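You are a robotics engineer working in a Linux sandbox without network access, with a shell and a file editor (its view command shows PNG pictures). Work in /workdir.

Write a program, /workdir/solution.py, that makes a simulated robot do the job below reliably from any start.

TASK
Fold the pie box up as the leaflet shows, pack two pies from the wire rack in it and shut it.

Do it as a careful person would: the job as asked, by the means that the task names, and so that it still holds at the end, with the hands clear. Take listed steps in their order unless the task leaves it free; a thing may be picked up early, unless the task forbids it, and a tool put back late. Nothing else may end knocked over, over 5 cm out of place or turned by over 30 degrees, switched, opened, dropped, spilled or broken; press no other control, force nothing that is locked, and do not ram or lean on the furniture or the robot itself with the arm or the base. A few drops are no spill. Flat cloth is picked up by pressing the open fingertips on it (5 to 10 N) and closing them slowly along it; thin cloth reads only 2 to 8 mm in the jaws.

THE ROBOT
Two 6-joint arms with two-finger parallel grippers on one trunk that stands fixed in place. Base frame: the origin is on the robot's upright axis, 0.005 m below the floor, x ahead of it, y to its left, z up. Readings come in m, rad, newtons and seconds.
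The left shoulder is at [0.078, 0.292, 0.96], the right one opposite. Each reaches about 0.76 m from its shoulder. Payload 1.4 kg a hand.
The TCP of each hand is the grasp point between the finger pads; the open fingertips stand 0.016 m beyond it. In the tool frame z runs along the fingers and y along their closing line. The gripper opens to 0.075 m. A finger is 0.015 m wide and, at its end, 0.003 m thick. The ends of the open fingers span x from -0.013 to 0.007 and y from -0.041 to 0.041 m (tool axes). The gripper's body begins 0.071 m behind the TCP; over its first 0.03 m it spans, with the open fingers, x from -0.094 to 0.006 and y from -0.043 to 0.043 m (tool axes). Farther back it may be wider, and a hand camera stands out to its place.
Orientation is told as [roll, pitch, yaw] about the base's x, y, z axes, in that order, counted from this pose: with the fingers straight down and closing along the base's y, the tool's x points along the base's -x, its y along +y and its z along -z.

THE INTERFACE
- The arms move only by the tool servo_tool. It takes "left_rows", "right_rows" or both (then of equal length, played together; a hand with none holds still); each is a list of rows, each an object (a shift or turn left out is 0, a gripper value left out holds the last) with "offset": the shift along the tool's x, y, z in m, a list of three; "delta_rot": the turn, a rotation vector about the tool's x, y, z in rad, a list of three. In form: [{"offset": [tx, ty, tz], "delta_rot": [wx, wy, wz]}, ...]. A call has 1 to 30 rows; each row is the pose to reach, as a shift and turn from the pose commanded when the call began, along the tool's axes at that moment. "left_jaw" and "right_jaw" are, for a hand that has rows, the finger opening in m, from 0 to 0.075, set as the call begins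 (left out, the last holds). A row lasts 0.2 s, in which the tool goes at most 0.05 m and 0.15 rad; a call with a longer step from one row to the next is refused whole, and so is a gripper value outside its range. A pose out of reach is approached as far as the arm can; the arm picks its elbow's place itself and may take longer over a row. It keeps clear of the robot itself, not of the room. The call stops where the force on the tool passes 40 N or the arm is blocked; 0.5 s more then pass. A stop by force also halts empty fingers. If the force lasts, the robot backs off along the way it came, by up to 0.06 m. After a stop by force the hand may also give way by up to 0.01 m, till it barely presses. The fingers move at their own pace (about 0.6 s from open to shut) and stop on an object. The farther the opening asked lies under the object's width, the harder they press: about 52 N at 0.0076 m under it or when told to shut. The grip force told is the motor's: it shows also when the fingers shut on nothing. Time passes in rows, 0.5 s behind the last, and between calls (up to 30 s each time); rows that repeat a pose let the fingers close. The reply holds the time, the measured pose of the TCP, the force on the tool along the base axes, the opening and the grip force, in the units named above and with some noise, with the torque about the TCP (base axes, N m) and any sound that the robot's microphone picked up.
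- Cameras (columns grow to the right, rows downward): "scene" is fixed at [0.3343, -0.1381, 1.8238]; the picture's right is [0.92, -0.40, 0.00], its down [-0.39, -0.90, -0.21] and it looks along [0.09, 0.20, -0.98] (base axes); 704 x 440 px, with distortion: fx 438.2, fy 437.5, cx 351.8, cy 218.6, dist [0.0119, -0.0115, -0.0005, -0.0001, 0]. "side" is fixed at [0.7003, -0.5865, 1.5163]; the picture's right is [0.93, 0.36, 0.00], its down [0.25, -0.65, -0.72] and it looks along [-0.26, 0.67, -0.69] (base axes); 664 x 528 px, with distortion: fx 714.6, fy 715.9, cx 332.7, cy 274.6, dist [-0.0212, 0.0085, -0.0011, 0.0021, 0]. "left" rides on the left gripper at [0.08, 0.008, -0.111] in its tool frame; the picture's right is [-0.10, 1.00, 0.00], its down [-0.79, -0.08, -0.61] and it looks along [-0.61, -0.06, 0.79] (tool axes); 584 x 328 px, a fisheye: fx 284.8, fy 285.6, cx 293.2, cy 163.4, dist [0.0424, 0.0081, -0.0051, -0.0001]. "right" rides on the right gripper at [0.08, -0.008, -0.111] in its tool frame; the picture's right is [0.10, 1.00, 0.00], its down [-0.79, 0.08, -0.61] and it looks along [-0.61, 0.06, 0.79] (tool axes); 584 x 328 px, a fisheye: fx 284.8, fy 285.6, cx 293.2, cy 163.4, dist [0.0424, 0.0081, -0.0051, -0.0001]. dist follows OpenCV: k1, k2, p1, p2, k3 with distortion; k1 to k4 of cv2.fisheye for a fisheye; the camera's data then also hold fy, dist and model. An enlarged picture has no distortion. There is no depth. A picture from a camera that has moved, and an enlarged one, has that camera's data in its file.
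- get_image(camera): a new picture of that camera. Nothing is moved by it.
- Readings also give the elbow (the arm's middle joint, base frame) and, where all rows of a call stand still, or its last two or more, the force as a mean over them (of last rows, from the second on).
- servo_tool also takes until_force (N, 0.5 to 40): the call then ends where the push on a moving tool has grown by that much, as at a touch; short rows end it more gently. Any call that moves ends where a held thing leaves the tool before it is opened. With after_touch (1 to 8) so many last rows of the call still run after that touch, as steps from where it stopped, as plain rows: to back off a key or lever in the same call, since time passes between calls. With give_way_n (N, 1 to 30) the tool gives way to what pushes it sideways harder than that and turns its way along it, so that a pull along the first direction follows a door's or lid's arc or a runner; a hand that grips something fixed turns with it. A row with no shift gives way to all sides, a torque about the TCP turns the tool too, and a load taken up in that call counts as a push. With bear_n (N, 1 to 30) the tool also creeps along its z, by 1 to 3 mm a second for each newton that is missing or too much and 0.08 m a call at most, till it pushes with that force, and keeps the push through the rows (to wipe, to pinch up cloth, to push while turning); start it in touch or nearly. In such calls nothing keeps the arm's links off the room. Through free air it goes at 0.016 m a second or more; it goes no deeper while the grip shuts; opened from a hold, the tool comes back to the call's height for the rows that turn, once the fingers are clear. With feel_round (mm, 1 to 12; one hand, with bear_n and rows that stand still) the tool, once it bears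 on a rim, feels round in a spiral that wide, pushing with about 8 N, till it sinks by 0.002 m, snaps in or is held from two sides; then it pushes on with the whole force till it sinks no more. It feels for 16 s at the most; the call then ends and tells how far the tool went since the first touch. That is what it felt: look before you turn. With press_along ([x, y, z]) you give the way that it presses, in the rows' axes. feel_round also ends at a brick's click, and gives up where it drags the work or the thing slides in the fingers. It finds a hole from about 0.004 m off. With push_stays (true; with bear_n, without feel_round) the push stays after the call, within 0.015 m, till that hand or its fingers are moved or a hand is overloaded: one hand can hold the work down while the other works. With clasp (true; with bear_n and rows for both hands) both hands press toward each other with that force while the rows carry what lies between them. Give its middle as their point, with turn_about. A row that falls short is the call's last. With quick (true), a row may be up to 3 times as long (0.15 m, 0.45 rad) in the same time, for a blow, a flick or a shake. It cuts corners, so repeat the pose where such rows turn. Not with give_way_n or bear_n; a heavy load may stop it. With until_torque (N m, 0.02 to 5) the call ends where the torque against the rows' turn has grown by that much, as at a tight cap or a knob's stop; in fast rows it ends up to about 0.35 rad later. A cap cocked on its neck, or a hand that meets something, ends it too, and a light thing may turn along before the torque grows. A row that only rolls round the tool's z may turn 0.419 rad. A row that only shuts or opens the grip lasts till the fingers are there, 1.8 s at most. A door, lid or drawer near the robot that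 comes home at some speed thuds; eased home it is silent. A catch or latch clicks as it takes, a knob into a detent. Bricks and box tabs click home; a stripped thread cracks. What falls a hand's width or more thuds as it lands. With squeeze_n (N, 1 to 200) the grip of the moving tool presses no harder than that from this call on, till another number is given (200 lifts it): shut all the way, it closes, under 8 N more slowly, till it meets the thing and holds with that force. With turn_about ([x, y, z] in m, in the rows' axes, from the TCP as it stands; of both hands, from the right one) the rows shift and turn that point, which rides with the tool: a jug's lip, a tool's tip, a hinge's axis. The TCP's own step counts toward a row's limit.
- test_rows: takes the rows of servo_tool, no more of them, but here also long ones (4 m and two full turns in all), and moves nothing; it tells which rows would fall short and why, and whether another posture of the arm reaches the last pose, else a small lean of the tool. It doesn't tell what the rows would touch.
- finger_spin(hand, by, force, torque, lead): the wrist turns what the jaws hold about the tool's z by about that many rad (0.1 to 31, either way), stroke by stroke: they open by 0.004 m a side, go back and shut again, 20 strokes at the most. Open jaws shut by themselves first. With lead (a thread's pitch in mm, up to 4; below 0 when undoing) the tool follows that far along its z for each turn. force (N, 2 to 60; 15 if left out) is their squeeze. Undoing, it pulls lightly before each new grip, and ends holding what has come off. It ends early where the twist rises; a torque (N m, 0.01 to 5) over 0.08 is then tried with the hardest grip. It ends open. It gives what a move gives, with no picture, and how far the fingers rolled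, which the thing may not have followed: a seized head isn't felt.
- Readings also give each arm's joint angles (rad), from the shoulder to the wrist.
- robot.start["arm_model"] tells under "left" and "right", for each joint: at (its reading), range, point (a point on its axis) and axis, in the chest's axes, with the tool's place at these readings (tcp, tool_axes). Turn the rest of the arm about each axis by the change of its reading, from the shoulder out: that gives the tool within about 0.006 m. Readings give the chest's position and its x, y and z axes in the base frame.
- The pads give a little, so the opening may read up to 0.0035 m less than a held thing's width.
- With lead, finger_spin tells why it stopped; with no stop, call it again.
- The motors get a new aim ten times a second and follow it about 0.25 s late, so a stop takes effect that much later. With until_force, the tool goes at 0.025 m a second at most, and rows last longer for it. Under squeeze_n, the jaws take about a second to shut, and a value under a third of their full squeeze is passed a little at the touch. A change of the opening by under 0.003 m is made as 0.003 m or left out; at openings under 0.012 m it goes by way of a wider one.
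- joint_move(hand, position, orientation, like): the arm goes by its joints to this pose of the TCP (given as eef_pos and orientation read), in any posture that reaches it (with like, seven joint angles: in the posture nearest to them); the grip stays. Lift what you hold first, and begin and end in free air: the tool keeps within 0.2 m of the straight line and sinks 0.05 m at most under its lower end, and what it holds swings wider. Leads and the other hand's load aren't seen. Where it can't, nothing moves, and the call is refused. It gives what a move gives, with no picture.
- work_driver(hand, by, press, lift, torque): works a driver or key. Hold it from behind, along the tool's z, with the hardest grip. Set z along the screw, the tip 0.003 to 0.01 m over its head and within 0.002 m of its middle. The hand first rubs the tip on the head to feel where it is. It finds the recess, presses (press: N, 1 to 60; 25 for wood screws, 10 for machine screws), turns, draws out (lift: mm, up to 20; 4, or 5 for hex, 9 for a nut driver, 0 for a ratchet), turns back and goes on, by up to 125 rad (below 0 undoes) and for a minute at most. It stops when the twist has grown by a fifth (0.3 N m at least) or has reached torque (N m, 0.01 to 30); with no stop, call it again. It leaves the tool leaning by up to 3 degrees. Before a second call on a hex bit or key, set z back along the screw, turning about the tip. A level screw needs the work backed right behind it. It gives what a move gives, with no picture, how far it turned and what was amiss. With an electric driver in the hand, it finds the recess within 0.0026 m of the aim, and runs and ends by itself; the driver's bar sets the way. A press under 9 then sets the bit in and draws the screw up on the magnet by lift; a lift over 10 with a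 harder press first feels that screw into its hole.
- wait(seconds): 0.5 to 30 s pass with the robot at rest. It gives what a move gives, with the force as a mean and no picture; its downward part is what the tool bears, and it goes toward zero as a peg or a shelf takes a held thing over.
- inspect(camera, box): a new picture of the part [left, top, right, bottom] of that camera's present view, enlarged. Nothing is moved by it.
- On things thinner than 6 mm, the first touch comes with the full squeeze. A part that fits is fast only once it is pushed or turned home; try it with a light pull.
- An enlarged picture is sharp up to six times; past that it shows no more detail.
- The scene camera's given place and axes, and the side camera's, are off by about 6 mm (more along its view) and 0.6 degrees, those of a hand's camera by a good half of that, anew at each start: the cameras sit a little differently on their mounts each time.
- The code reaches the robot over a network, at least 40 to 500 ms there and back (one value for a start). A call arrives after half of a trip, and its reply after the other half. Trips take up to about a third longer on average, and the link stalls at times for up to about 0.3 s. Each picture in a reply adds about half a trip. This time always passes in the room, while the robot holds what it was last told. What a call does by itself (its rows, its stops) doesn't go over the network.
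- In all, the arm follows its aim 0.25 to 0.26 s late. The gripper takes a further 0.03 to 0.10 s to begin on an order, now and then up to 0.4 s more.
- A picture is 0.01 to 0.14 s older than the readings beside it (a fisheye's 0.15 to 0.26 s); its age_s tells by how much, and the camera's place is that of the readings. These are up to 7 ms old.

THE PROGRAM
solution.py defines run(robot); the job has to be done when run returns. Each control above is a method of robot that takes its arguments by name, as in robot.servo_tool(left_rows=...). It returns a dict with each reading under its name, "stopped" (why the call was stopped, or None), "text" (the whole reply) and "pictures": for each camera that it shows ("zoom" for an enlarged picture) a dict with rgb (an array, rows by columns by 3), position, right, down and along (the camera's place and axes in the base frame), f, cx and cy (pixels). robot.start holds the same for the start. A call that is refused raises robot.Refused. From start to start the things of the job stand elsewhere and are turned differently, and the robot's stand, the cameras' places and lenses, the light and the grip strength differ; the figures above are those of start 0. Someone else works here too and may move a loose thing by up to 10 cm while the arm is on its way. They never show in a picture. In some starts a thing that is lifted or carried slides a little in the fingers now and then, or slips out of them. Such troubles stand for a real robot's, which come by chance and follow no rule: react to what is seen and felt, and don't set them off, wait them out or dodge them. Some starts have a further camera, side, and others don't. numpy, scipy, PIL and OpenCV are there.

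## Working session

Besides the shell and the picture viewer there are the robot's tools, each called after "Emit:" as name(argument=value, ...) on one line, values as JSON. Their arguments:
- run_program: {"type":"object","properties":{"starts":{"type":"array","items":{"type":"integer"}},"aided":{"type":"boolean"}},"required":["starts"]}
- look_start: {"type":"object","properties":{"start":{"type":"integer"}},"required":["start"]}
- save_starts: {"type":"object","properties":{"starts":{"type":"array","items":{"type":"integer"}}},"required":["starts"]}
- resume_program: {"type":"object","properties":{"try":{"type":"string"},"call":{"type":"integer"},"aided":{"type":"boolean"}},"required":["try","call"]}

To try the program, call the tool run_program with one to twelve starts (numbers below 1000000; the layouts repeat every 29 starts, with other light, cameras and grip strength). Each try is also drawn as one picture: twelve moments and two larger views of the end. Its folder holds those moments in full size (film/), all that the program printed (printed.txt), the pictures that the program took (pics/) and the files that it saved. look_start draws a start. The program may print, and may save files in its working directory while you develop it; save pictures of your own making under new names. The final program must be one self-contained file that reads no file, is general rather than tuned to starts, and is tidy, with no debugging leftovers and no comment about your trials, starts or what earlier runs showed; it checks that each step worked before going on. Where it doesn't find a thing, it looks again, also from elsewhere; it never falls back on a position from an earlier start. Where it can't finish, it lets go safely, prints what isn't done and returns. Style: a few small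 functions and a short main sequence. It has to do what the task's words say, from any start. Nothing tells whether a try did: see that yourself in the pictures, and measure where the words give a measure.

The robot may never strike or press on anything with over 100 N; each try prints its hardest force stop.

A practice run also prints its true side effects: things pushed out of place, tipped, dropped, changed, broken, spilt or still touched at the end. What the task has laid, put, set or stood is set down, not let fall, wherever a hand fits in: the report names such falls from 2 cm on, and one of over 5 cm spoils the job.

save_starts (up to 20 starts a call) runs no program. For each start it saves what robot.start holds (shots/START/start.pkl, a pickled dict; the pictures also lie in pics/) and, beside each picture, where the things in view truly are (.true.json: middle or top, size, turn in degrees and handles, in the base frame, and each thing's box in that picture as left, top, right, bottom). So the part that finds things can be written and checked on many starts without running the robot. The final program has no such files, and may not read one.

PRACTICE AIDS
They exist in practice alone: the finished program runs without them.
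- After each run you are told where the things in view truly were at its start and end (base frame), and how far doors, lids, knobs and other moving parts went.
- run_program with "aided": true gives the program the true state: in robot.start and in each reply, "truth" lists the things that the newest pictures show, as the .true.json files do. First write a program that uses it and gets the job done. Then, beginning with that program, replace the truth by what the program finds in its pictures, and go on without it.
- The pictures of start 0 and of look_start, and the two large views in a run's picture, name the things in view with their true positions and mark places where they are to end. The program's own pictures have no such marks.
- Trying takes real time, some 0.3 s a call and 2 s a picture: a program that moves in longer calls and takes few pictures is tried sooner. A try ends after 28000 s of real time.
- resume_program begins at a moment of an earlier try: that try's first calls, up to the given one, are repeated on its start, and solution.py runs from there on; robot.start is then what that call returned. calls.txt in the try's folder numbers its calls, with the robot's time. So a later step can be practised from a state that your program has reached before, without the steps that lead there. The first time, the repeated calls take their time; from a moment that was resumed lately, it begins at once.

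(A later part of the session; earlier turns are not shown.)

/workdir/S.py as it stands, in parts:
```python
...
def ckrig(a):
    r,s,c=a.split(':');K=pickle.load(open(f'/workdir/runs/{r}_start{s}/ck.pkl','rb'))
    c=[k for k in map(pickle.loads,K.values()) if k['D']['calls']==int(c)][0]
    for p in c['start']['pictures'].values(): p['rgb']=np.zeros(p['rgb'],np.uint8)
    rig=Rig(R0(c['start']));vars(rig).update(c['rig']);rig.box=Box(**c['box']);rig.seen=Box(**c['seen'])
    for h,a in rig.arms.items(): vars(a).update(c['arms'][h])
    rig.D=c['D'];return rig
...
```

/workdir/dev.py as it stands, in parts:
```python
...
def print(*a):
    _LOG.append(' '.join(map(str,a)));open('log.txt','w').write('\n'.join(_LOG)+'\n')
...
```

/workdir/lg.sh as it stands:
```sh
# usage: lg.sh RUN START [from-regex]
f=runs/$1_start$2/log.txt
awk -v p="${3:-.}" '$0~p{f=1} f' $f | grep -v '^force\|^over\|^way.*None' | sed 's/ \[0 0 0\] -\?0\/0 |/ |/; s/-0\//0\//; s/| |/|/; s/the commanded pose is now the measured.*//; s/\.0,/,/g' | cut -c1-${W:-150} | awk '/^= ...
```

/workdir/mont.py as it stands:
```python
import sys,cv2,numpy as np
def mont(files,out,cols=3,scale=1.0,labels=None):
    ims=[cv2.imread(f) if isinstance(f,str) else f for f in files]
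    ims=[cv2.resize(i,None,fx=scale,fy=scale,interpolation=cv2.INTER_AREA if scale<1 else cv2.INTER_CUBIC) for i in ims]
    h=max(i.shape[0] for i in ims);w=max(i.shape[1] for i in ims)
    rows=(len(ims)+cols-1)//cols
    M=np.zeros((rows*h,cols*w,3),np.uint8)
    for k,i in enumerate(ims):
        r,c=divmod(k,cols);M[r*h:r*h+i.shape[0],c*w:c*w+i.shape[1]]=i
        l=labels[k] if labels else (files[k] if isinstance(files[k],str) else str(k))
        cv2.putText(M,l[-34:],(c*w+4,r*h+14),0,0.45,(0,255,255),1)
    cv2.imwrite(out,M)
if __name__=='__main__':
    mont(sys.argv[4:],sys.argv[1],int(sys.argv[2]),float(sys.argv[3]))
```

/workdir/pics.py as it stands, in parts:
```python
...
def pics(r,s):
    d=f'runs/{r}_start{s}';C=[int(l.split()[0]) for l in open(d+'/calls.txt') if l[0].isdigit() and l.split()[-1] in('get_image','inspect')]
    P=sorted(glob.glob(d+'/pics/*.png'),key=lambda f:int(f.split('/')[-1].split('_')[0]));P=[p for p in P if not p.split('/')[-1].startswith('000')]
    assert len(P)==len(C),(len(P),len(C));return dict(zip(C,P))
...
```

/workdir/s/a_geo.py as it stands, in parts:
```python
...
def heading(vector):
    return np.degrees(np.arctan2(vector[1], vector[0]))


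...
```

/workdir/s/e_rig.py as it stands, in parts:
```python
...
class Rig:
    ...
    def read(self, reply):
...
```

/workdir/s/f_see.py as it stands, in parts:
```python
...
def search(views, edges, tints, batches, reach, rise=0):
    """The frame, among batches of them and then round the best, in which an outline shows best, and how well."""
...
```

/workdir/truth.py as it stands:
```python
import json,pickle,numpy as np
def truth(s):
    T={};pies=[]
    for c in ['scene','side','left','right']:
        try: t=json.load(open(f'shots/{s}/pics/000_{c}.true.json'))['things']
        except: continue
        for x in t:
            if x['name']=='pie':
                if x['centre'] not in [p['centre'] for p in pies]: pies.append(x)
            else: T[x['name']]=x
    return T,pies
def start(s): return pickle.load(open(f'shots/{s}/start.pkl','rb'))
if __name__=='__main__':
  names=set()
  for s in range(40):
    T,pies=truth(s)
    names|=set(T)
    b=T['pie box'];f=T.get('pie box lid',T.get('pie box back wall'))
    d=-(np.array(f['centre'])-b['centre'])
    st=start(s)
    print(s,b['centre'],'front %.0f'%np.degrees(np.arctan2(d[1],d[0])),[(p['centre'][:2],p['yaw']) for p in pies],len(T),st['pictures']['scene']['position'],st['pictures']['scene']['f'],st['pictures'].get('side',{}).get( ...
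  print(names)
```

```bash
cd /workdir && cat dev.py t_job.py S.py spot.py rk.py | cut -c1-220
```

```text
import pickle,time,re,traceback,base64,zlib
np.set_printoptions(precision=1,suppress=True,linewidth=200)
_LOG=[];_print=print
def print(*a):
    _LOG.append(' '.join(map(str,a)));open('log.txt','w').write('\n'.join(_LOG)+'\n')
SH={'left side':'LS','right side':'RS','left front ear':'LF','right front ear':'RF','left back ear':'LB','right back ear':'RB','front wall':'FW','wall top':'WT','inner wall':'IW','back wall':'BW','lid':'LID','flap':'FL',
TN={'flap':' lid flap','left wing':' left lid wing','right wing':' right lid wing','base':''}
CEN={'base':(0,0),'back wall':(-94.7,0),'front wall':(94.8,0),'lid':(-184.2,0),'left side':(0,-107.2),'right side':(0,107.2)}
class D: ang={};told={};B=None;G=None;ims=[];rig=None;pies=[];tilt=0;calls=0;shots=[];ck={};plan='';T={};troubles=0;rack=None;snaps=[]
def upd(r):
    T={t['name']:t for t in r.get('truth',[])};nm=lambda k:'pie box'+TN.get(k,' '+k)
    D.pies=[t for t in r.get('truth',[]) if t['name']=='pie'] or D.pies;D.rack=T.get('wire rack',D.rack)
    D.ang.update({k:T[nm(k)]['now'] for k in SH if nm(k) in T})
    D.T={**D.T,**T} if 'time' not in r else T;T=D.T
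    if 'pie box' in T:
        b=T['pie box'];D.tilt=b['tilt'];m=Box(pose(),D.ang);n=[k for k in CEN if nm(k) in T]
        a=np.array([complex(*place(m.panel(k),[*CEN[k],0])[:2]) for k in n]);c=np.array([complex(*T[nm(k)]['centre'][:2]) for k in n])*1000
        y0=heading(D.B[:3,0]) if D.B is not None else 0;q=np.exp(1j*np.radians((b['yaw']-y0)%180-90+y0))
        q=np.sum((c-c.mean())*np.conj(a-a.mean()))+q*2000*(D.B is not None);q/=abs(q)+1e-9;o=c.mean()-q*a.mean()
        D.B=pose(rz(np.degrees(np.angle(q))),[o.real,o.imag,(b['centre'][2]+sum(b['foot_top_z']))/3*1000])
class Proxy:
    def __init__(s,robot,start): s.r=robot;s.start=start;s.Refused=robot.Refused
    def __getattr__(s,n):
        def f(**k):
            r=getattr(s.r,n)(**k);D.calls+=1;upd(r)
            ex=[l for l in r['text'].split('\n') if re.search('click|sound|heard|thud|stopped|reach',l)]
            if ex: print('NOTE c%d'%D.calls,[e[:170] for e in ex])
            return r
        return f
def note(*a): pass
SNAP=[0,0,{}];f0=lambda v:' '.join('%d'%round(x) for x in v)
def rep(label='',*hs,plain=False,**k):
    o=label;rig=D.rig
    if o.startswith('plan'): D.plan=re.sub(r'np\.\w+|[\'()]','',o);return
    if o.startswith('=='): rig.wait(.5);o+=' ck%d'%D.calls;checkpoint(rig)
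    if o=='look':
        b=k['box'];o+=' %.2f'%k['seen']
        if D.G is not None:
            d=inv(D.G@D.B)@b.frame;o+=' err(%s)'%' '.join([f0([*d[:2,3],heading(d[:3,0])])]+['%s%.0f>%.0f'%(SH[n],v,b.angles[n]) for n,v in D.ang.items() if abs(v-b.angles[n])>4])
        else: o+=' '+' '.join('%s%.0f'%(SH[n],b.angles[n]) for n in SH if abs(b.angles[n]-rig.seen.angles[n])>3)
    if o.startswith('check'):
        a,b,c=map(float,o.split()[1:]);o=D.plan+(' '+o)*(b-a>.04 or a<.35);D.plan=''
    if not plain:
        o+=' c%d'%D.calls
        if D.G is not None:
            d=inv(rig.box.frame)@D.G@D.B;ch={k:v for k,v in D.ang.items() if abs(v-D.told.get(k,0))>1.9};D.told.update(ch)
            o+=' [%s] %.0f/%.0f |'%(f0(d[:3,3]),heading(d[:3,0]),D.tilt)+' '.join('%s%.0f'%(SH[k],v) for k,v in ch.items())
        for h in hs: a=rig.arms[h];R=rig.box.frame[:3,:3].T;o+=' |e[%s] w%.0f P[%s]'%(f0(R@(place(a.now(),[0,0,16])-place(a.true(a.goal),[0,0,16]))),a.jaw,f0(R@np.linalg.lstsq(a.strain(a.joints,np.eye(3)[:,None],np.array
    print(o)
    if k.get('trouble'):
        snap(label[:30]);D.troubles+=1
        if D.troubles>5: raise RuntimeError('enough')
    if k.get('snap') and SNAP[0]:
        SNAP[1]+=1
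        if SNAP[1]%SNAP[0]==0: snap(label,**SNAP[2])
def snap(label='',cam='side',p=(-20,0,40),half=150):
    rig=copy(D.rig);rig.mounts={**rig.mounts,'side':pose()};cam=cam if cam in rig.robot.start['pictures'] else 'scene';im=rig.view(cam,None if cam in HANDS else place(rig.box.frame,p)+grid([-half,half],[0],[0]).tolist()+
    im=cv2.resize(im[...,::-1],None,fx=400/im.shape[1],fy=400/im.shape[1],interpolation=cv2.INTER_AREA);im=cv2.copyMakeBorder(im,0,400,0,0,0)[:316].copy()
    cv2.putText(im,label+' c%d'%D.calls,(3,13),0,0.4,(0,255,255),1);D.ims.append(im)
    L=D.ims+[0*im]*(-len(D.ims)%4 if len(D.ims)>4 else 0);cv2.imwrite('snaps.jpg',np.vstack([np.hstack(L[i:i+4]) for i in range(0,len(L),4)]))
def pack(v): return {**v.picture,'rgb':cv2.imencode('.jpg',v.picture['rgb'],[1,97,7,0x111111])[1]},v.camera
def checkpoint(rig):
    st={k:v for k,v in rig.robot.start.items() if k not in('pictures','truth')}
    st['pictures']={c:{**p,'rgb':p['rgb'].shape} for c,p in rig.robot.start['pictures'].items()}
    D.ck[round(rig.reply['time'],1)]=pickle.dumps(dict(start=st,arms={h:vars(a) for h,a in rig.arms.items()},box=vars(rig.box),seen=vars(rig.seen),D={k:getattr(D,k) for k in('ang','B','G','calls')},
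        rig={k:v for k,v in vars(rig).items() if k not in('robot','arms','box','reply','seen')}))
_views,_look=box_views,look_at_box
def box_views(rig):
    V=_views(rig)
    if D.G is not None:
        T=D.G@D.B;T[2,3]=rig.box.frame[2,3]
        D.shots.append(dict(views=[pack(v) for v in V],balls=[a.balls(a.joints,a.jaw) for a in rig.arms.values()],guess=vars(rig.box).copy(),true=(T,dict(D.ang)),tilt=D.tilt,call=D.calls))
    return V
def setup(robot):
    t=robot.start.get('time',0)
    if t==0:
        upd(robot.start);rig=D.rig=Rig(Proxy(robot,robot.start))
        if int(robot.start['left_eef_pos'][1]*1e4)%2: rig.mounts.pop('side',None);print('no side')
        survey(rig)
        if D.B is not None: D.G=rig.box.frame@inv(D.B)
        return rig
    CK=pickle.loads(zlib.decompress(base64.b64decode(STATES)));q=np.array(robot.start['left_joint angles'])[JOINTS]
    c=min((pickle.loads(c) for tt,c in CK if abs(tt-t)<3),key=lambda c:norm(c['arms']['left']['joints']-q))
    for p in c['start']['pictures'].values(): p['rgb']=np.zeros(p['rgb'],np.uint8)
    rig=D.rig=Rig(Proxy(robot,c['start']));vars(rig).update({k:v for k,v in c['rig'].items() if k in vars(rig)});vars(rig.box).update(c['box']);rig.seen=Box(c['seen']['frame'],c['seen']['angles'])
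    for h,a in rig.arms.items(): vars(a).update(c['arms'][h])
    for k,v in c['D'].items(): setattr(D,k,v)
    rig.read(robot.start);rep('resume');return rig
def run(robot):
    try: main(robot)
    except Exception as e: print('EXC',repr(e),[(f.name,f.lineno) for f in traceback.extract_tb(e.__traceback__)])
    pickle.dump(D.ck,open('ck.pkl','wb'));pickle.dump(D.shots,open('shots.pkl','wb'))
    with suppress(Exception): print('END',[(f0(place(inv(D.B),np.array(p['centre'])*1000)),p['tilt']) for p in D.pies],' '.join('%s%.0f'%(SH[k],v) for k,v in D.ang.items()));D.rig.approach();snap('end',half=130)
def main(robot):
    rig=setup(robot)
    for stage in list(STAGES)[1:]: stage(rig)
import glob,time,pickle,json,sys,os
os.environ.setdefault('OMP_NUM_THREADS','1');os.environ.setdefault('OPENBLAS_NUM_THREADS','1')
from truth import truth,start
from mont import mont
def rep(*a,**k): pass
def note(*a,**k): pass
for f in sorted(glob.glob('/workdir/s/[a-z]_*.py')): exec(compile(open(f).read(),f,'exec'))
np.set_printoptions(precision=2,suppress=True,linewidth=200)
LOC={'pie box':(0,0),'pie box back wall':(-94.7,0),'pie box front wall':(94.8,0),'pie box lid':(-184.2,0),'pie box lid flap':(-269.1,0),'pie box wall top':(123.7,0),'pie box left side':(0,-107.2),'pie box right side':(0,
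def flatbox(T):
    n=[k for k in LOC if k in T]
    a=np.array([complex(*LOC[k]) for k in n]);b=np.array([complex(*T[k]['centre'][:2]) for k in n])*1000
    r=np.sum((b-b.mean())*np.conj(a-a.mean()));r/=abs(r);o=b.mean()-r*a.mean()
    return pose(rz(np.degrees(np.angle(r))),[o.real,o.imag,(T['pie box']['centre'][2]+sum(T['pie box']['foot_top_z']))/3*1000])
def truebox(s): return flatbox(truth(s)[0])
def diff(A,B): d=inv(A)@B;return np.r_[d[:3,3],heading(d[:3,0])]
def loadpic(f):
    c=json.load(open(f.replace('.png','.json')));c['rgb']=cv2.imread(f)[...,::-1].copy();return c
class R0:
    def __init__(s,st): s.start=st

def sviews(s,fix=True):
    st=start(s);rig=Rig(R0(st));rig.read(st)
    b=[a.balls(a.joints,a.jaw) for a in rig.arms.values()]+[(BEAM,np.full(len(BEAM),70))]
    c,r=map(np.concatenate,zip(*b))
    return [View(st['pictures'][k],camera_pose(st['pictures'][k]),c,r) for k in('scene','side')]
def plan_img(V,z,S=4.2):
    X,Y=np.meshgrid(np.arange(920,20,-S),np.arange(720,-600,-S),indexing='ij');P=np.stack([X,Y,0*X+z],-1)
    im=None
    for v in V:
        i=sample(v.shade,v.spots(P))[...,:3];im=i if im is None else np.where(np.isnan(im),i,im)
    im=np.exp(im);im=np.nan_to_num(im*150/np.nanmedian(im[...,0])).clip(0,255).astype(np.uint8)[...,::-1].copy()
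    return im,lambda p:np.int32(np.stack([(720-p[...,1])/S,(920-p[...,0])/S],-1))
def out(s,r='058'): return pickle.load(open(f'runs/{r}_start{s}/out.pkl','rb'))
def mkview(rig,pic,cam,J={}):
    for h,j in J.items(): rig.arms[h].joints=j
    b=[a.balls(a.joints,a.jaw) for a in rig.arms.values()]+[(BEAM,np.full(len(BEAM),70))]
    a=rig.arms.get(cam)
    return View(pic,a.camera(a.joints,a.slack,a.error) if a else rig.mounts[cam]@camera_pose(pic),*map(np.concatenate,zip(*b)))
def mktours(rig,o):
    T=[]
    for h,(P,J,Sl) in zip(HANDS,o['tours']):
        rig.arms[h].jaw=0
        T.append((np.array([mkview(rig,p,h,{**o['J'],h:j}) for p,j in zip(P,J)]),J,Sl))
    return T
def draw(v,box=None,m=None,k=1):
    im=v.picture['rgb'][...,::-1].copy();im[np.isnan(v.shade[...,0])]//=2;im=cv2.resize(im,None,fx=k,fy=k)
    if box is not None:
        e=box.edges()
        for p in v.spots(e[box.shown(v.camera[:3,3]),0]): cv2.circle(im,np.int32((p+.5)*k),k-1,(0,0,255),-1)
    if m is not None:
        for p in m.spots: cv2.circle(im,np.int32((p+.5)*k),k-1,(255,0,0),-1)
    return im
def dryrig(s):
    f=f'/workdir/v/dry{s}.pkl'
    if not os.path.exists(f):
        V=sviews(s);F=truebox(s);b=find_brink(V,F);pickle.dump((b,find_leaflet(V,F,b)[0]),open(f,'wb'))
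    F=truebox(s);T,pies=truth(s);rig=Rig(R0(start(s)));rig.box=Box(F);rig.brink,rig.leaflet=pickle.load(open(f,'rb'))
    rig.pies=[pose(rz(p['yaw']),[*np.array(p['centre'][:2])*1000,F[2,3]+20]) for p in pies];d=(rig.pies[1]-rig.pies[0])[:3,3]
    rig.rack=pose(rz(heading(d)),rig.pies[0][:3,3]+d/2-[0,0,10])
    for a in rig.arms.values(): a.error[9:12]=np.random.default_rng(s).normal(0,.04,3)
    return rig
SH={'left side':'LS','right side':'RS','left front ear':'LF','right front ear':'RF','left back ear':'LB','right back ear':'RB','front wall':'FW','wall top':'WT','inner wall':'IW','back wall':'BW','lid':'LID','flap':'FL',
def shots(r): return pickle.load(open(f'/workdir/runs/{r.replace(":","_start")}/shots.pkl','rb'))
def shot_views(s):
    b=list(s['balls'])+[(BEAM,np.full(len(BEAM),70))];c,r=map(np.concatenate,zip(*b))
    return [View({**p,'rgb':cv2.imdecode(p['rgb'],1)},cam,c,r) for p,cam in s['views']]
def angs(a): return ' '.join('%s%.0f'%(SH[k],v) for k,v in a.items() if k in SH and abs(v)>2)
def sheet(ims,H=420):
    ims=[cv2.resize(i,None,fx=H/i.shape[0],fy=H/i.shape[0],interpolation=cv2.INTER_AREA) for i in ims]
    rows=[np.hstack(ims[i:i+2]) for i in range(0,len(ims),2)];w=max(r.shape[1] for r in rows)
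    return np.vstack([cv2.copyMakeBorder(r,0,0,0,w-r.shape[1],0) for r in rows])
def ckrig(a):
    r,s,c=a.split(':');K=pickle.load(open(f'/workdir/runs/{r}_start{s}/ck.pkl','rb'))
    c=[k for k in map(pickle.loads,K.values()) if k['D']['calls']==int(c)][0]
    for p in c['start']['pictures'].values(): p['rgb']=np.zeros(p['rgb'],np.uint8)
    rig=Rig(R0(c['start']));vars(rig).update(c['rig']);rig.box=Box(**c['box']);rig.seen=Box(**c['seen'])
    for h,a in rig.arms.items(): vars(a).update(c['arms'][h])
    rig.D=c['D'];return rig
def firstrig(r):
    K=pickle.load(open(f'/workdir/runs/{r.replace(":","_start")}/ck.pkl','rb'));return ckrig(r+':%d'%pickle.loads(K[min(K)])['D']['calls'])
def survey_views(r):
    rig=firstrig(r);fs=sorted(glob.glob(f'/workdir/runs/{r.replace(":","_start")}/pics/*.png'),key=lambda f:int(f.split('/')[-1].split('_')[0]));fs=[f for f in fs if '/000_' not in f]
    V=[]
    for f in fs:
        cam=f.split('_')[-1][:-4]
        if cam=='zoom': break
        p=loadpic(f);J={h:a.rest for h,a in rig.arms.items()}
        if cam in HANDS: a=rig.arms[cam];a.jaw=0;J[cam]=a.inverse(camera_pose(p)@inv(a.lens))
        V.append(mkview(rig,p,cam,J))
    return rig,V[:-32],V[-32:]
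import S
from S import *
from multiprocessing import Pool
def one(a):
    t=time.time();rig=ckrig(a);o=[a];S.rep=lambda t='',*a,**k:o.append(t) if t.startswith('way') or 'array' in t else 0
    l=[l for l in open('runs/%s_start%s/log.txt'%tuple(a.split(':')[:2])) if ' ck%s'%a.split(':')[2] in l][0]
    step=getattr(S,l.split()[1]);args=eval(l[l.index('('):l.index(')')+1]);o.append(l.strip())
    if step.__name__=='pull_rack':
        class X(Exception):pass
        def stop(*a,**k): raise X
        S.come_to_box=stop
        try: list(step(rig))
        except (X,S.Trouble) as e: o.append(repr(e))
    else: S.easy_spot(rig,step,args)
    return o,round(time.time()-t)
for r in Pool(2).imap(one,sys.argv[1:]): print(r,flush=True)
import S
from S import *
from multiprocessing import Pool
def one(s):
    t=time.time();rig=dryrig(s) if type(s)==int else ckrig(s);o=[s];S.rep=lambda t='',*a,**k:o.append(re.sub(r"array|[ '()]|left|right|\.0?(?=,)|plan",'',t)) if 'array' in t else 0
    rig.box=Box(frame_at(rig,np.array([385,200,-80.])),ckrig('075:16:854').box.angles)
    S.come_to_box=lambda *a,**k:0;rig.move=lambda *a,**k:0
    rig.press=lambda h,aim,p:o.append('gap%.0f'%clearance(place(aim.tool, opened(TIP_BALLS, aim.width)), TIP_BALLS[:, 3], rig.obstacles(['rack'])))
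    try: list(pull_rack(rig));o.append((rig.rack-rig.rack_home)[:2,3]);rig.pies=[];type(s)==str and list(return_rack(rig))
    except (S.Trouble) as e: o.append(repr(e))
    return o,round(time.time()-t)
for r in Pool(2).imap(one,['078:2:914','078:16:852','078:17:941','078:25:880','078:27:876',5,13,21,24,7]): print(r,flush=True)
```

```bash
cd /workdir && echo "#### 2"; W=110 bash lg.sh 079 2 "pull_rack" | cut -c1-700; echo "#### 25"; W=110 bash lg.sh 079 25 | cut -c1-420
```

```text
#### 2

== pull_rack () ck900 plan 0.81 [l, 0.81, left, array[84. , 21. ,  2.5], 0, 90, -35, 0]; dragged c910 [2 0 0] 0/0 |e[-6 0 -3] w0 P[-3 0 -11]; look 0.50 err(-2 0 0) c918 [2 0 0] 0/0 |; rack 0.56; pie 1.00; pie 1.00; 
== pack_pie () ck927 plan 1.16 [l, 1.16, 90, 30, 1]; hover 0.60 -0.01 -1 4; pie 4.3 c936 [2 0 0] 0/0 |e[2 2 4] w42 P[0 0 -1]; set c940 [2 0 0] 0/0 |e[-1 0 5] w42 P[1 1 -2]; look 0.50 err(-2 0 0) c948 [2 0 0] 0/0 |; rack 0.54; pie 1.00; pie 0.97; 
== pack_pie () ck957 plan 0.97 [l, 0.97, 90, 20, 1]; hover 0.69 0.03 -0 4; pie 3.4 c966 [2 0 0] 0/0 |e[-1 2 3] w42 P[0 0 -1]; set c970 [2 0 0] 0/0 |e[-2 1 4] w42 P[1 0 -2]; look 0.51 err(-2 0 0) c978 [2 0 0] 0/0 |; rack 0.52; pie 0.97; pie 0.94; 
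== return_rack () ck987 plan 0.13 [l, 0.13, left, array[44. ,  0. ,  2.5], 72, -30, 0, 47]; dragged c996 [2 0 0] 0/0 |e[-3 -19 -17] w75 P[4 1 -8]; look 0.52 err(-2 0 0) c1004 [2 0 0] 0/0 |; rack 0.49; 
== return_rack () ck1009 plan 0.13 [l, 0.13, left, array[44. ,  0. ,  2.5], 72, -30, 0, 47]; dragged c1018 [2 0 0] 0/0 |e[-4 -18 -17] w75 P[4 1 -8]; look 0.52 err(-2 0 0) c1026 [2 0 0] 0/0 |; rack 0.49; 
== return_rack () ck1031 plan 0.13 [l, 0.13, left, array[44. ,  0. ,  2.5], 72, -30, 0, 47]; dragged c1040 [2 0 0] 0/0 |e[-5 -19 -17] w75 P[5 1 -9]; look 0.52 err(-2 0 0) c1048 [2 0 0] 0/0 |; rack 0.49; 
== shut_lid () ck1053 plan 1.78 [l, 0.01, 0, 1, r, 1.7, -25, -20, 48]; released (30, -1) c1077 [2 0 0] 0/0 |FL50 |e[0 0 0] w71 P[3 0 -3]; pressed c1101 [5 -1 0] -1/0 |e[0 -1 0] w40 P[-1 2 -4]; up c1103 [5 -1 0] -1/0 |e[1 0 3] w71 P[1 0 -1]; look 0.50 err(-2 0 0 FL84>70 LW90>84) c1109 [5 -1 0] -1/0 |; 
== return_rack () ck1110 plan 0.12 [l, 0.12, left, array[44. ,  0. ,  2.5], 72, -30, 0, 47]; dragged c1119 [2 0 0] 0/0 |e[-7 -19 -17] w75 P[5 1 -9]; look 0.50 err(-2 0 0 FL84>70 LW90>84) c1127 [2 0 0] 0/0 |; rack 0.49; 
== return_rack () ck1132 plan 0.12 [l, 0.12, left, array[44. ,  0. ,  2.5], 72, -30, 0, 47]; dragged c1141 [2 0 0] 0/0 |e[-8 -19 -17] w75 P[6 2 -10]; look 0.49 err(-2 1 0 FL84>70 LW90>84) c1149 [2 0 0] 0/0 |; rack 0.50; 
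== return_rack () ck1154 plan 0.12 [l, 0.12, left, array[44. ,  0. ,  2.5], 72, -30, 0, 47]; dragged c1163 [2 0 0] 0/0 |e[-10 -20 -17] w75 P[6 2 -10]; look 0.49 err(-2 1 0 FL84>70 LW90>84) c1171 [2 -1 0] 0/0 |; rack 0.51; EXC Trouble('it did not stay as it should') [('run', 1827), ('main', 1833), ('tidy_up', 1705), ('attempt', 165; END [('-10 31 16', 0), ('-12 -33 16', 0)] LS90 RS90 LF90 LB90 RB90 FW89 WT91 BW88 LID95 FL84 LW90 RW90 RF90 IW; 
#### 25
no side; spot 0.60; calibrated 0.95 [ 0.1 -1.2  0. ]; rack 0.53; pie 1.00; pie 1.00; look 0.75  c155; 
== crease ('left side',) ck156 plan 0.55 [l, 0.55, 22.5, 10, -1]; lifted c165 [0 -1 0] 0/0 |LS28 |e[0 -1 -4] w54 P[0 -2 -18]; look 0.73 err(0 0 0) c173 [-1 2 0] 0/0 |LS8; 
== crease ('left side',) ck174 plan 0.68 [l, 0.68, 48, 10, -1]; bent c184 [0 -1 0] 0/0 |LS60 |e[1 -2 3] w43 P[1 -1 -8]; look 0.70 err(0 0 0) c192 [1 4 0] 1/0 |LS27; 
== crease ('left side',) ck193 plan 0.68 [l, 0.68, 48, 10, -1]; bent c203 [2 0 0] 0/0 |LS119 |e[3 -1 5] w13 P[1 -2 -8]; look 0.62 err(0 0 0) c211 [1 -2 0] 0/0 |LS67; 
== crease ('left side',) ck212 plan 0.58 [l, 0.58, 33, 10, -1]; bent c228 [0 -2 0] 0/0 |e[-1 -10 -2] w27 P[0 1 -22]; look 0.59 err(0 0 0) c240 [-1 0 0] 0/0 |LS84 LF0 LB0; 
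== crease ('left side',) ck241 plan 0.58 [l, 0.58, 33, 10, -1]; bent c257 [-1 0 0] 0/0 |LF-28 LB-28 |e[-1 -16 -2] w27 P[0 2 -21]; look 0.71 err(0 0 0) c269 [-1 2 0] 0/0 |LS87 LF-13 LB-13; 
== crease ('right side',) ck270 plan 1.40 [l, 1.4, 22.5, 20, 1]; lifted c279 |e[-5 -10 -9] w39 P[0 3 -18]; look 0.70 err(0 0 0) c287 [0 1 0] 0/0 |; 
== crease ('right side',) ck288 plan 1.48 [l, 1.48, 22.5, 20, 1]; lifted c297 [0 1 0] 0/0 |e[-4 -12 -9] w36 P[0 4 -18]; look 0.70 err(0 1 0) c305 [0 1 0] 0/0 |; 
== crease ('right side',) ck306 plan 1.56 [l, 1.56, 22.5, 20, 1]; lifted c315 [-1 0 0] 0/0 |e[-5 -11 -9] w33 P[0 3 -18]; look 0.71 err(0 0 0) c323 |; 
== crease ('right side',) ck324 plan 1.54 [l, 1.54, 22.5, 20, 1]; lifted c333 [0 2 0] 0/0 |e[-5 -9 -8] w36 P[0 3 -18]; look 0.70 err(0 0 0) c341 [0 2 0] 0/0 |; 
== crease ('right side',) ck342 plan 1.71 [l, 1.71, 22.5, 20, 1]; lifted c351 [-1 2 0] 0/0 |e[-7 -8 -8] w41 P[0 3 -18]; look 0.70 err(0 0 0) c359 [-1 2 0] 0/0 |; 
== crease ('right side',) ck360 plan 1.90 [l, 1.9, 22.5, 20, 1]; lifted c369 [0 1 0] 0/0 |e[-5 -11 -8] w35 P[0 4 -18]; look 0.70 err(0 0 0) c377 [-1 2 0] 0/0 |; 
== crease ('right side',) ck378 plan 2.10 [l, 2.1, 22.5, 20, 1]; lifted c387 [-1 1 0] 0/0 |e[-5 -10 -6] w41 P[0 4 -19]; look 0.69 err(0 0 0) c395 [-1 2 0] 0/0 |; 
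== crease ('right side',) ck396 plan 2.51 [l, 2.51, 22.5, 20, 1]; lifted c405 [-1 2 0] 0/0 |e[-5 -11 -9] w30 P[-1 3 -18]; look 0.70 err(0 0 0) c413 [-2 2 0] -1/0 |; 
== crease ('right side',) ck414 plan 2.88 [l, 2.88, 22.5, 20, 1]; lifted c423 [0 2 0] 0/0 |e[-5 -8 -6] w44 P[0 4 -19]; look 0.69 err(0 0 0) c431 [-1 2 0] 0/0 |; 
== crease ('right side',) ck432 way 0.1 [385 150 -85]; plan 0.00 [l, 0, left side, 0, -15, -1]; led c439 [-60 -55 0] -38/0 |LS91 |e[4 2 2] w2 P[0 0 -2]; look 0.57 err(0 0 0) c447 [0 5 0] 1/0 |LS87; plan 0.00 [l, 0, left side, -20, 0, -1]; led c454 [-14 -87 0] -38/0 |LS92 |e[1 3 2] w2 P[0 0 -2]; look 0.62 err(0 -1 0) c462 [-2 3 0] 1/0 |LS87; plan 0.07 [l, 0.07, 22.5, 0, 1]; lifted c471 [0 2 0] 0/0 |e[-1 -11 -5] w45 P[
== crease ('right side',) ck480 plan 0.07 [l, 0.07, 22.5, 0, 1]; lifted c489 [0 1 0] 0/0 |RS5 |e[0 -12 -3] w53 P[-1 5 -22]; look 0.62 err(0 -1 0) c497 [0 3 0] 0/0 |; 
== crease ('right side',) ck498 plan 0.07 [l, 0.07, 22.5, 0, 1]; lifted c507 [0 -2 0] 0/0 |RS9 |e[-1 -11 -7] w38 P[-1 3 -19]; look 0.62 err(0 -1 0) c515 [0 -1 0] 0/0 |; EXC Trouble('it did not stay as it should') [('run', 1827), ('main', 1833), ('raise_sides', 1663), ('attempt',; END [('204 217 27', 1), ('152 288 27', 1)] LS86 RS9 LF-13 RF0 LB-13 RB0 FW0 BW0 LID-0 FL0 LW0 RW0 WT0 IW-0; 
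```

```bash
cd /workdir && cat > lift.py <<'E'
import glob,re
for f in sorted(glob.glob('runs/07[589]_start*/log.txt')):
    L=open(f).read().split('== ');o=[]
    for b in L:
        if 'lifted' in b:
            n=re.search(r"\('(\w)\w+ (\w)",b);pl=re.findall(r'plan [\d.]+ \[(\w), [\d.]+, 22.5, (-?\d+), (-?\d)',b)
            l=[x for x in b.split('\n') if x.startswith('lifted')][0];m=re.search(r'e\[(.*?)\] w(\d+)',l)
            k=(n[1]+n[2]).upper();a=re.findall(k+r'(-?\d+)',b[b.index('lifted'):])
            o.append('%s:%s w%s>%s'%(k,'%s%s%s'%(pl[-1][0],pl[-1][1],'+-'[pl[-1][2]=='-1']) if pl else '?',m[2],a[-1] if a else '-'))
    print(f[5:16],' '.join(o))
E
python3 lift.py
```

```text
075_start0/ LS:l0- w66>8 RS:l0+ w58>6 RS:l0+ w48>11
075_start10 LS:l0- w57>10 RS:l0+ w60>10
075_start11 LS:l0- w64>12 RS:l0+ w56>11
075_start14 LS:l10- w62>10 RS:l0+ w53>6 RS:l0+ w52>11
075_start16 LS:l0- w31>10 RS:l20+ w46>10
075_start17 LS:l0- w52>9 RS:l0+ w44>9
075_start18 LS:l0- w50>9 RS:l0+ w47>9
075_start19 LS:l0- w59>10 RS:l0+ w54>11
075_start4/ LS:l0+ w48>11 RS:l0+ w55>10
075_start7/ LS:l10- w56>12 RS:l0+ w44>8
075_start8/ LS:r0+ w61>10 RS:l0+ w54>10
075_start9/ 
078_start16 LS:l0- w62>9 RS:l20+ w50>9 LW:l0- w64>16 RW:l0+ w61>14
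078_start17 LS:l0- w48>8 RS:l0+ w46>9 LW:l-20- w50>- LW:l-20- w31>3 LW:l-20- w53>6 LW:l-20- w53>- LW:l-20- w52>- RW:l0+ w63>13
078_start19 LS:l-20- w63>11 RS:l0+ w27>10 LW:l-10+ w50>9 RW:l0- w55>15
078_start2/ LS:l0- w67>10 RS:l0+ w60>10 LW:l-10+ w62>14 RW:l0- w58>14
078_start20 LS:l0+ w53>11 RS:l0+ w51>5 RS:l0+ w46>- RS:l0+ w58>9 LW:l-20+ w40>- LW:l-20+ w62>14 RW:l0- w47>12
078_start22 LS:l0- w55>8 RS:l0+ w55>8 LW:l-10- w61>15 RW:l0- w56>14
078_start23 LS:l0- w35>10 RS:l0- w57>9 LW:l0+ w60>15
078_start25 LS:l10- w48>9 RS:l10+ w38>8 LW:l-10+ w45>6 LW:l-10- w55>17 RW:l-10+ w47>10
078_start27 RS:l0- w59>10 LS:l0+ w60>9 LW:l-10+ w62>15 RW:l0+ w61>14
078_start28 
078_start4/ LS:l0+ w58>10 RS:l0- w47>7 LW:l-20- w64>14 RW:l0- w60>14
078_start9/ LS:l-20+ w57>10 RS:l0+ w52>6 RS:l0+ w46>13 LW:l0+ w62>14 RW:l0- w58>14
079_start13 LS:l0- w59>9 RS:l0+ w58>8 LW:l-10- w42>- LW:l-10- w51>15 RW:l0+ w61>14
079_start16 LS:l0- w64>10 RS:l20+ w18>6 RS:l20+ w52>13 LW:l0+ w63>14 RW:l0- w63>14
079_start17 LS:l0- w26>9 RS:l0+ w58>9 LW:l-20- w49>- LW:l-20- w49>2 LW:l-20- w49>- LW:l-20- w45>- LW:l-10- w40>11 RW:l0+ w15>8
079_start2/ LS:l0- w58>9 RS:l20+ w56>10 LW:l-10+ w60>14 RW:l0- w10>- RW:l0- w63>14
079_start21 LS:l0- w68>10 RS:l0+ w48>9 LW:l0+ w62>14 RW:l0- w59>15
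079_start23 LS:l0- w64>10 RS:l0- w49>7
079_start24 LS:l0- w46>5 LS:l0- w61>12 RS:l0+ w54>6 RS:l0+ w44>13
079_start25 LS:l10- w54>8 RS:l20+ w39>- RS:l20+ w36>- RS:l20+ w33>- RS:l20+ w36>- RS:l20+ w41>- RS:l20+ w35>- RS:l20+ w41>- RS:l20+ w30>- RS:l20+ w44>- RS:l0+ w45>- RS:l0+ w53>5 RS:l0+ w38>9
079_start26 LS:l-20- w26>- LS:l-20- w59>10 RS:l0+ w62>10 LW:l-20- w49>- LW:l-20- w48>- LW:l-20- w42>- LW:l-20- w48>0 LW:l-20- w45>- RW:l0+ w41>14
079_start27 RS:l0- w64>10 LS:l0+ w50>9 LW:l-10+ w54>14 RW:l0- w62>14
079_start28 LS:l0- w62>8 RS:l0+ w57>6 RS:l0+ w32>11 LW:l-20- w43>11 RW:l0- w54>14
079_start5/ LS:l0- w54>7 RS:l0+ w56>8 RS:l0+ w58>11 LW:l-20- w43>3 LW:l-20- w53>- LW:l-20- w56>9 RW:l0+ w55>13
```

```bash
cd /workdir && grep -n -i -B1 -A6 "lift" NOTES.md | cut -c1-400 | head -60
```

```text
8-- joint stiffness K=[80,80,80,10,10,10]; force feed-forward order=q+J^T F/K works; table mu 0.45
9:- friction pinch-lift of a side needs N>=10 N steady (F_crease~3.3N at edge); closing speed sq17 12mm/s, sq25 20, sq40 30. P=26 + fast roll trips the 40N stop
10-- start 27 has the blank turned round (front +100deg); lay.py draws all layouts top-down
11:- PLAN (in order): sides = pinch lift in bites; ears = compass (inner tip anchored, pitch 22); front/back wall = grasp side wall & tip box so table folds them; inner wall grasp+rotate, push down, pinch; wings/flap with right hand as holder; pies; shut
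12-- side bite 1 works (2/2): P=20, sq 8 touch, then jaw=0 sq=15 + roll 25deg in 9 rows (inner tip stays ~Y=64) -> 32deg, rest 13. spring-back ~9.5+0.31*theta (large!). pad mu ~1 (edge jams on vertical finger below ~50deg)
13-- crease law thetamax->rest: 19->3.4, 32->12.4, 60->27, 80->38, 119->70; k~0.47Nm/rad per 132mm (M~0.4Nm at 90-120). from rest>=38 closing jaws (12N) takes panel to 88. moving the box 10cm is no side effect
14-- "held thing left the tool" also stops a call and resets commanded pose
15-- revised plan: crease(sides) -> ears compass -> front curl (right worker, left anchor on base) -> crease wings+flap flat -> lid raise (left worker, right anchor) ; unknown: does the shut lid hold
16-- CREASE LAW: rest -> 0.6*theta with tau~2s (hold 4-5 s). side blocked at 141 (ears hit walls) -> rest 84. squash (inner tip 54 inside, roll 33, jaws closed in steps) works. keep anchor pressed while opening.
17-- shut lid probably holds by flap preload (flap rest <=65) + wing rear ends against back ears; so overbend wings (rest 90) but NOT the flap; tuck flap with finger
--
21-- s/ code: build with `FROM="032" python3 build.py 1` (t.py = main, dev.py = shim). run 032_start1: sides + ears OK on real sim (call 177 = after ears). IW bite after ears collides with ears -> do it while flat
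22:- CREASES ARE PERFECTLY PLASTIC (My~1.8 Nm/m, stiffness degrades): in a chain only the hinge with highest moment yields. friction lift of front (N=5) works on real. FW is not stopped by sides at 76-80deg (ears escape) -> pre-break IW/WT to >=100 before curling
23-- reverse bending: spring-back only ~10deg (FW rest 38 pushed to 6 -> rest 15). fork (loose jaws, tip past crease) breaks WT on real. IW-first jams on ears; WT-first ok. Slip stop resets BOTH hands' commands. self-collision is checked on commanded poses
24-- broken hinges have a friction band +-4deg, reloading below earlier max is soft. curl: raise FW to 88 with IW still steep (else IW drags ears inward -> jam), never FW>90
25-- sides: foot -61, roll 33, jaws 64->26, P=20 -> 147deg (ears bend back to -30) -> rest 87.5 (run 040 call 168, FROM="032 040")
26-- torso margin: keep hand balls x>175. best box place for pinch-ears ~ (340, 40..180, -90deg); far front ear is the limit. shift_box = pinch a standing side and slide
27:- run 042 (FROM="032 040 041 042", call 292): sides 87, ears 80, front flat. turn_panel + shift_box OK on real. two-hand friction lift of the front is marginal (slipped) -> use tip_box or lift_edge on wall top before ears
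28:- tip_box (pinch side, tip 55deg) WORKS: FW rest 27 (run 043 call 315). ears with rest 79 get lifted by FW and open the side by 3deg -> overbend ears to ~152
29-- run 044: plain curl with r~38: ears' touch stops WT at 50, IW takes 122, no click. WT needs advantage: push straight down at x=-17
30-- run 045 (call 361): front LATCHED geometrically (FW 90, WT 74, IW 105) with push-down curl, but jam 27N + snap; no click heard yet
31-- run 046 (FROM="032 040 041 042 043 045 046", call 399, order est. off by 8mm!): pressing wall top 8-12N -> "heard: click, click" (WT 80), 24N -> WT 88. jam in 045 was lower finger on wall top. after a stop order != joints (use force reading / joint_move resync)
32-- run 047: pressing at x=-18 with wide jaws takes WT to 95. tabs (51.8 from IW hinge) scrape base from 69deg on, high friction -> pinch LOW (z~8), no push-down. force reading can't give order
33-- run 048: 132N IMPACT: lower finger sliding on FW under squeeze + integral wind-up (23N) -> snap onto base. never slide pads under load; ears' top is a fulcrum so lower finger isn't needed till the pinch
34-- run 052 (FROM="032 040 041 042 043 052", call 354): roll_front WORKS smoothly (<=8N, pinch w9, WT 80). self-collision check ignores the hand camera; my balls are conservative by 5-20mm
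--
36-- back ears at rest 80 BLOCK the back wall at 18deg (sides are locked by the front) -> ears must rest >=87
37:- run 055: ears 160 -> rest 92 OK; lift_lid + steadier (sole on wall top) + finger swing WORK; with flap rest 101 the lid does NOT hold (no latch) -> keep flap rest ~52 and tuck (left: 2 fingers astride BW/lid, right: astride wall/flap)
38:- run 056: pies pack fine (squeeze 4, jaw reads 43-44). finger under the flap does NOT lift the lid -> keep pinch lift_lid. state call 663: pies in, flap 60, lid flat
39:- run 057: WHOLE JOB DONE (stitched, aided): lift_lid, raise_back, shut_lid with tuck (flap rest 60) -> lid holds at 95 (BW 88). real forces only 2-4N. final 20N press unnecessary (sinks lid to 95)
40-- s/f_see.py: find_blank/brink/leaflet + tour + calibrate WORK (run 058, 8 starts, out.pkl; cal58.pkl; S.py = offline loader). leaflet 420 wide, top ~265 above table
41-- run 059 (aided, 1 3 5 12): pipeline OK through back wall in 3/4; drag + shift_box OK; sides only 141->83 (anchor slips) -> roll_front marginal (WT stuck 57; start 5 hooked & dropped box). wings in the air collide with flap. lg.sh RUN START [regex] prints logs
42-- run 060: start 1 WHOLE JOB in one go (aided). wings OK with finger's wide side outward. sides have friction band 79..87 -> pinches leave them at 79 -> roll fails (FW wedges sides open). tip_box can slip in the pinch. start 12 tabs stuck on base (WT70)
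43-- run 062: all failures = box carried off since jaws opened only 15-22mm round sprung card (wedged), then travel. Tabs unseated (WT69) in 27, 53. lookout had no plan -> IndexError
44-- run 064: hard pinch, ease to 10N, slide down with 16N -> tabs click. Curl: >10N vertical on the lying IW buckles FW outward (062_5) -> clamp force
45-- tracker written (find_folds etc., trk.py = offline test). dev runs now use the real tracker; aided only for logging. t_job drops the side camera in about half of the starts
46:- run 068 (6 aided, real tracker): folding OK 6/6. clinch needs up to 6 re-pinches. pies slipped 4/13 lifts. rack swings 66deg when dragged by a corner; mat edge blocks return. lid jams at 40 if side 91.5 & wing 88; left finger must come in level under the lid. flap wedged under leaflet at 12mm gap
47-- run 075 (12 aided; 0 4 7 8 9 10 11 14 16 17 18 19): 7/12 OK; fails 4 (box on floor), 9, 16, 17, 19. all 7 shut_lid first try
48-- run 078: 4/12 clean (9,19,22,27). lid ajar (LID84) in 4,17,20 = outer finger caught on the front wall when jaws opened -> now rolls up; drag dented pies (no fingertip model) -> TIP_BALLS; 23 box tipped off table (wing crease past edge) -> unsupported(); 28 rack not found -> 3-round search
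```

```bash
cd /workdir && cat pics.py | head -30; ls runs/079_start2/ runs/079_start2/film; ls runs/079_start2/pics | awk -F_ '$1>=895 && $1<=1012' | tr '\n' ' '; grep -i rack runs/079_start2/*.txt | grep -v "^runs/079_start2/log" | cut -c1-300 | head
```

```text
# pics.py RUN START CALL [CALL..]: pictures taken at those calls (calls.txt numbering) -> v/p.jpg
import sys,glob,cv2,numpy as np
def pics(r,s):
    d=f'runs/{r}_start{s}';C=[int(l.split()[0]) for l in open(d+'/calls.txt') if l[0].isdigit() and l.split()[-1] in('get_image','inspect')]
    P=sorted(glob.glob(d+'/pics/*.png'),key=lambda f:int(f.split('/')[-1].split('_')[0]));P=[p for p in P if not p.split('/')[-1].startswith('000')]
    assert len(P)==len(C),(len(P),len(C));return dict(zip(C,P))
if __name__=='__main__':
    M=pics(*sys.argv[1:3]);I=[cv2.imread(M[min(M,key=lambda k:abs(k-int(c)))]) for c in sys.argv[3:]]
    I=[cv2.resize(i,None,fx=330/i.shape[0],fy=330/i.shape[0],interpolation=cv2.INTER_AREA) for i in I]
    R=[np.hstack(I[i:i+3]) for i in range(0,len(I),3)];w=max(r.shape[1] for r in R)
    cv2.imwrite('v/p.jpg',np.vstack([cv2.copyMakeBorder(r,0,0,0,w-r.shape[1],0) for r in R]))
runs/079_start2/:
calls.txt
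ck.pkl
film
film.png
log.txt
pics
printed.txt
shots.pkl
snaps.jpg
solution.py

runs/079_start2/film:
00_0s.png
01_44s.png
02_124s.png
03_194s.png
04_404s.png
05_627s.png
06_872s.png
07_1086s.png
08_1494s.png
09_1858s.png
10_2409s.png
11_2567s.png
1000_left.json 1000_left.png 896_zoom.json 896_zoom.png 897_left.json 897_left.png 906_zoom.json 906_zoom.png 907_left.json 907_left.png 908_right.json 908_right.png 913_zoom.json 913_zoom.png 914_right.json 914_right.png 931_zoom.json 931_zoom.png 932_left.json 932_left.png 933_right.json 933_right.png 938_zoom.json 938_zoom.png 939_right.json 939_right.png 956_zoom.json 956_zoom.png 957_left.json 957_left.png 958_right.json 958_right.png 962_zoom.json 962_zoom.png 966_zoom.json 966_zoom.png 971_zoom.json 971_zoom.png 972_left.json 972_left.png 983_zoom.json 983_zoom.png 984_left.json 984_left.png 985_right.json 985_right.png 989_zoom.json 989_zoom.png 994_zoom.json 994_zoom.png 998_zoom.json 998_zoom.png 999_left.json 999_left.png 
```

```bash
cd /workdir && python3 pics.py 079 2 893 922 983 991 992 1008
```

```text
(no output)
```

View /workdir/v/p.jpg

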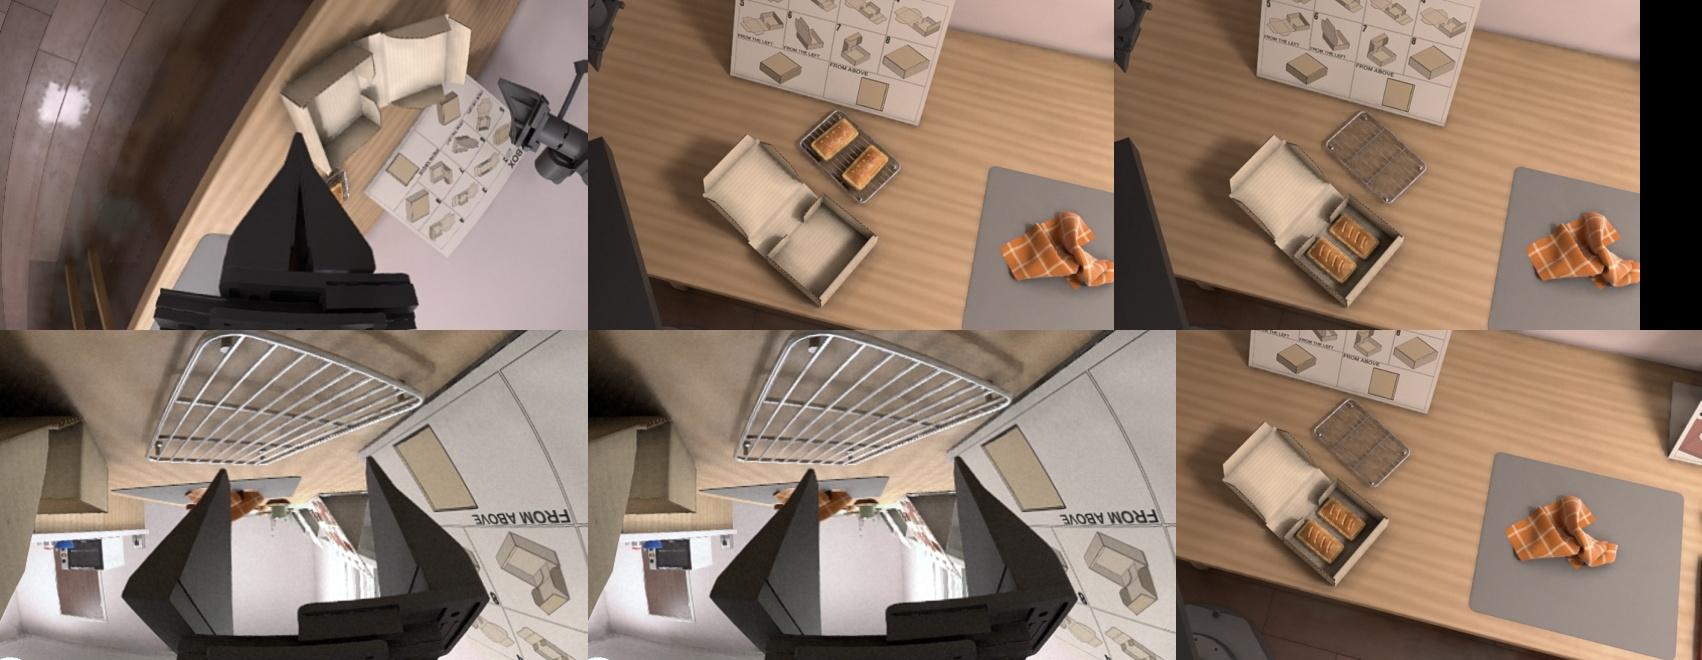

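```bash
cd /workdir && cat > x.py <<'E'
from S import *
for c in (900,927,987,1009,1031,1053,1110,1132,1154):
    r=ckrig('079:2:%d'%c);print(c,r.rack[:3,3],round(heading(r.rack[:3,0])),None if r.rack_home is None else (r.rack_home[:3,3],round(heading(r.rack_home[:3,0]))),r.box.frame[:3,3],round(heading(r.box.frame[:3,0])))
T,p=truth(2);print(T['wire rack']);print(p)
E
python3 x.py; tail -5 runs/079_start2/printed.txt | cut -c1-400
```

```text
900 [728.68 116.32 742.46] 113 None [481.89 109.21 732.46] -61
927 [609.46 278.14 742.46] 114 (array([728.68, 116.32, 742.46]), 113) [482.04 109.13 732.46] -61
987 [608.92 278.34 742.46] 114 (array([728.68, 116.32, 742.46]), 113) [482.06 109.09 732.46] -61
1009 [608.25 279.11 742.46] 114 (array([728.68, 116.32, 742.46]), 113) [482.18 109.29 732.46] -61
1031 [607.8  279.54 742.46] 114 (array([728.68, 116.32, 742.46]), 113) [482.13 109.26 732.46] -61
1053 [606.91 280.08 742.46] 115 (array([728.68, 116.32, 742.46]), 113) [482.26 109.26 732.46] -61
1110 [606.91 280.08 742.46] 115 (array([728.68, 116.32, 742.46]), 113) [483.18 105.9  732.46] -62
1132 [605.98 281.18 742.46] 115 (array([728.68, 116.32, 742.46]), 113) [483.17 105.83 732.46] -62
1154 [604.65 282.24 742.46] 116 (array([728.68, 116.32, 742.46]), 113) [483.38 106.04 732.46] -62Traceback (most recent call last):
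  File "/workdir/x.py", line 4, in <module>
    T,p=truth(2);print(T['wire rack']);print(p)
                       ~^^^^^^^^^^^^^
KeyError: 'wire rack'
```

```bash
cd /workdir && cat > drags.py <<'E'
from S import *
for f in sorted(glob.glob('runs/%s_start*/log.txt'%sys.argv[1])):
    L=open(f).read().split('== ');r=f[5:-8].replace('_start',':')
    for i,b in enumerate(L):
        if re.match('(pull|return)_rack',b) and 'dragged' in b:
            a=ckrig(r+':'+re.search(r' ck(\d+)',b)[1]);pl=re.findall(r"plan ([\d.]+) \[(\w), [\d.]+, (?:left, |right, )?(.*)\]",b)[-1];e=re.search(r'dragged.*e\[(.*?)\]',b)[1]
            o='%s %s %s %s e[%s]'%(r,b[:4],pl[1],re.sub(r'array| |\.(?=[ ,])','',pl[2]),e)
            if i+1<len(L):
                n=ckrig(r+':'+re.search(r' ck(\d+)',L[i+1])[1]);d=inv(a.rack)@n.rack;h=inv(n.rack)@n.rack_home
                o+=' moved %s %d; home %s %d'%(d[:2,3].round(),(heading(d[:3,0])+90)%180-90,h[:2,3].round(),(heading(h[:3,0])+90)%180-90)
            print(o)
E
python3 drags.py '07[589]'
```

```text
075:16 pull l [45,50,2.5],72,0,50 e[3 -12 -13] moved [-0. -0.] 0; home [0. 0.] 0
075:16 pull l [45,50,2.5],72,0,50 e[2 -12 -13] moved [ 0. -1.] 0; home [0. 1.] 0
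075:16 pull l [45,50,2.5],72,0,50 e[4 -14 -13] moved [-0. -0.] 0; home [0. 2.] 0Traceback (most recent call last):
  File "/workdir/drags.py", line 6, in <module>
    a=ckrig(r+':'+re.search(r' ck(\d+)',b)[1]);pl=re.findall(r"plan ([\d.]+) \[(\w), [\d.]+, (?:left, |right, )?(.*)\]",b)[-1];e=re.search(r'dragged.*e\[(.*?)\]',b)[1]
                                                  ~~~~~~~~~~~~~~~~~~~~~~~~~~~~~~~~~~~~~~~~~~~~~~~~~~~~~~~~~~~~~~~~~~~~~~~~^^^^
IndexError: list index out of range
```

```bash
cd /workdir && python3 - <<'E'
import cv2,pics,numpy as np
M=pics.pics('079','2');g=lambda c:cv2.imread(M[min(M,key=lambda k:abs(k-c))])
a=cv2.resize(g(992)[0:170,120:440],None,fx=2.5,fy=2.5);b=g(983);print(b.shape);h,w=b.shape[:2];b=b[int(h*.3):int(h*.66),int(w*.37):int(w*.62)];b=cv2.resize(b,None,fx=a.shape[0]/b.shape[0],fy=a.shape[0]/b.shape[0])
cv2.imwrite('v/p.jpg',np.hstack([a,b]))
E
```

```text
(442, 704, 3)
```

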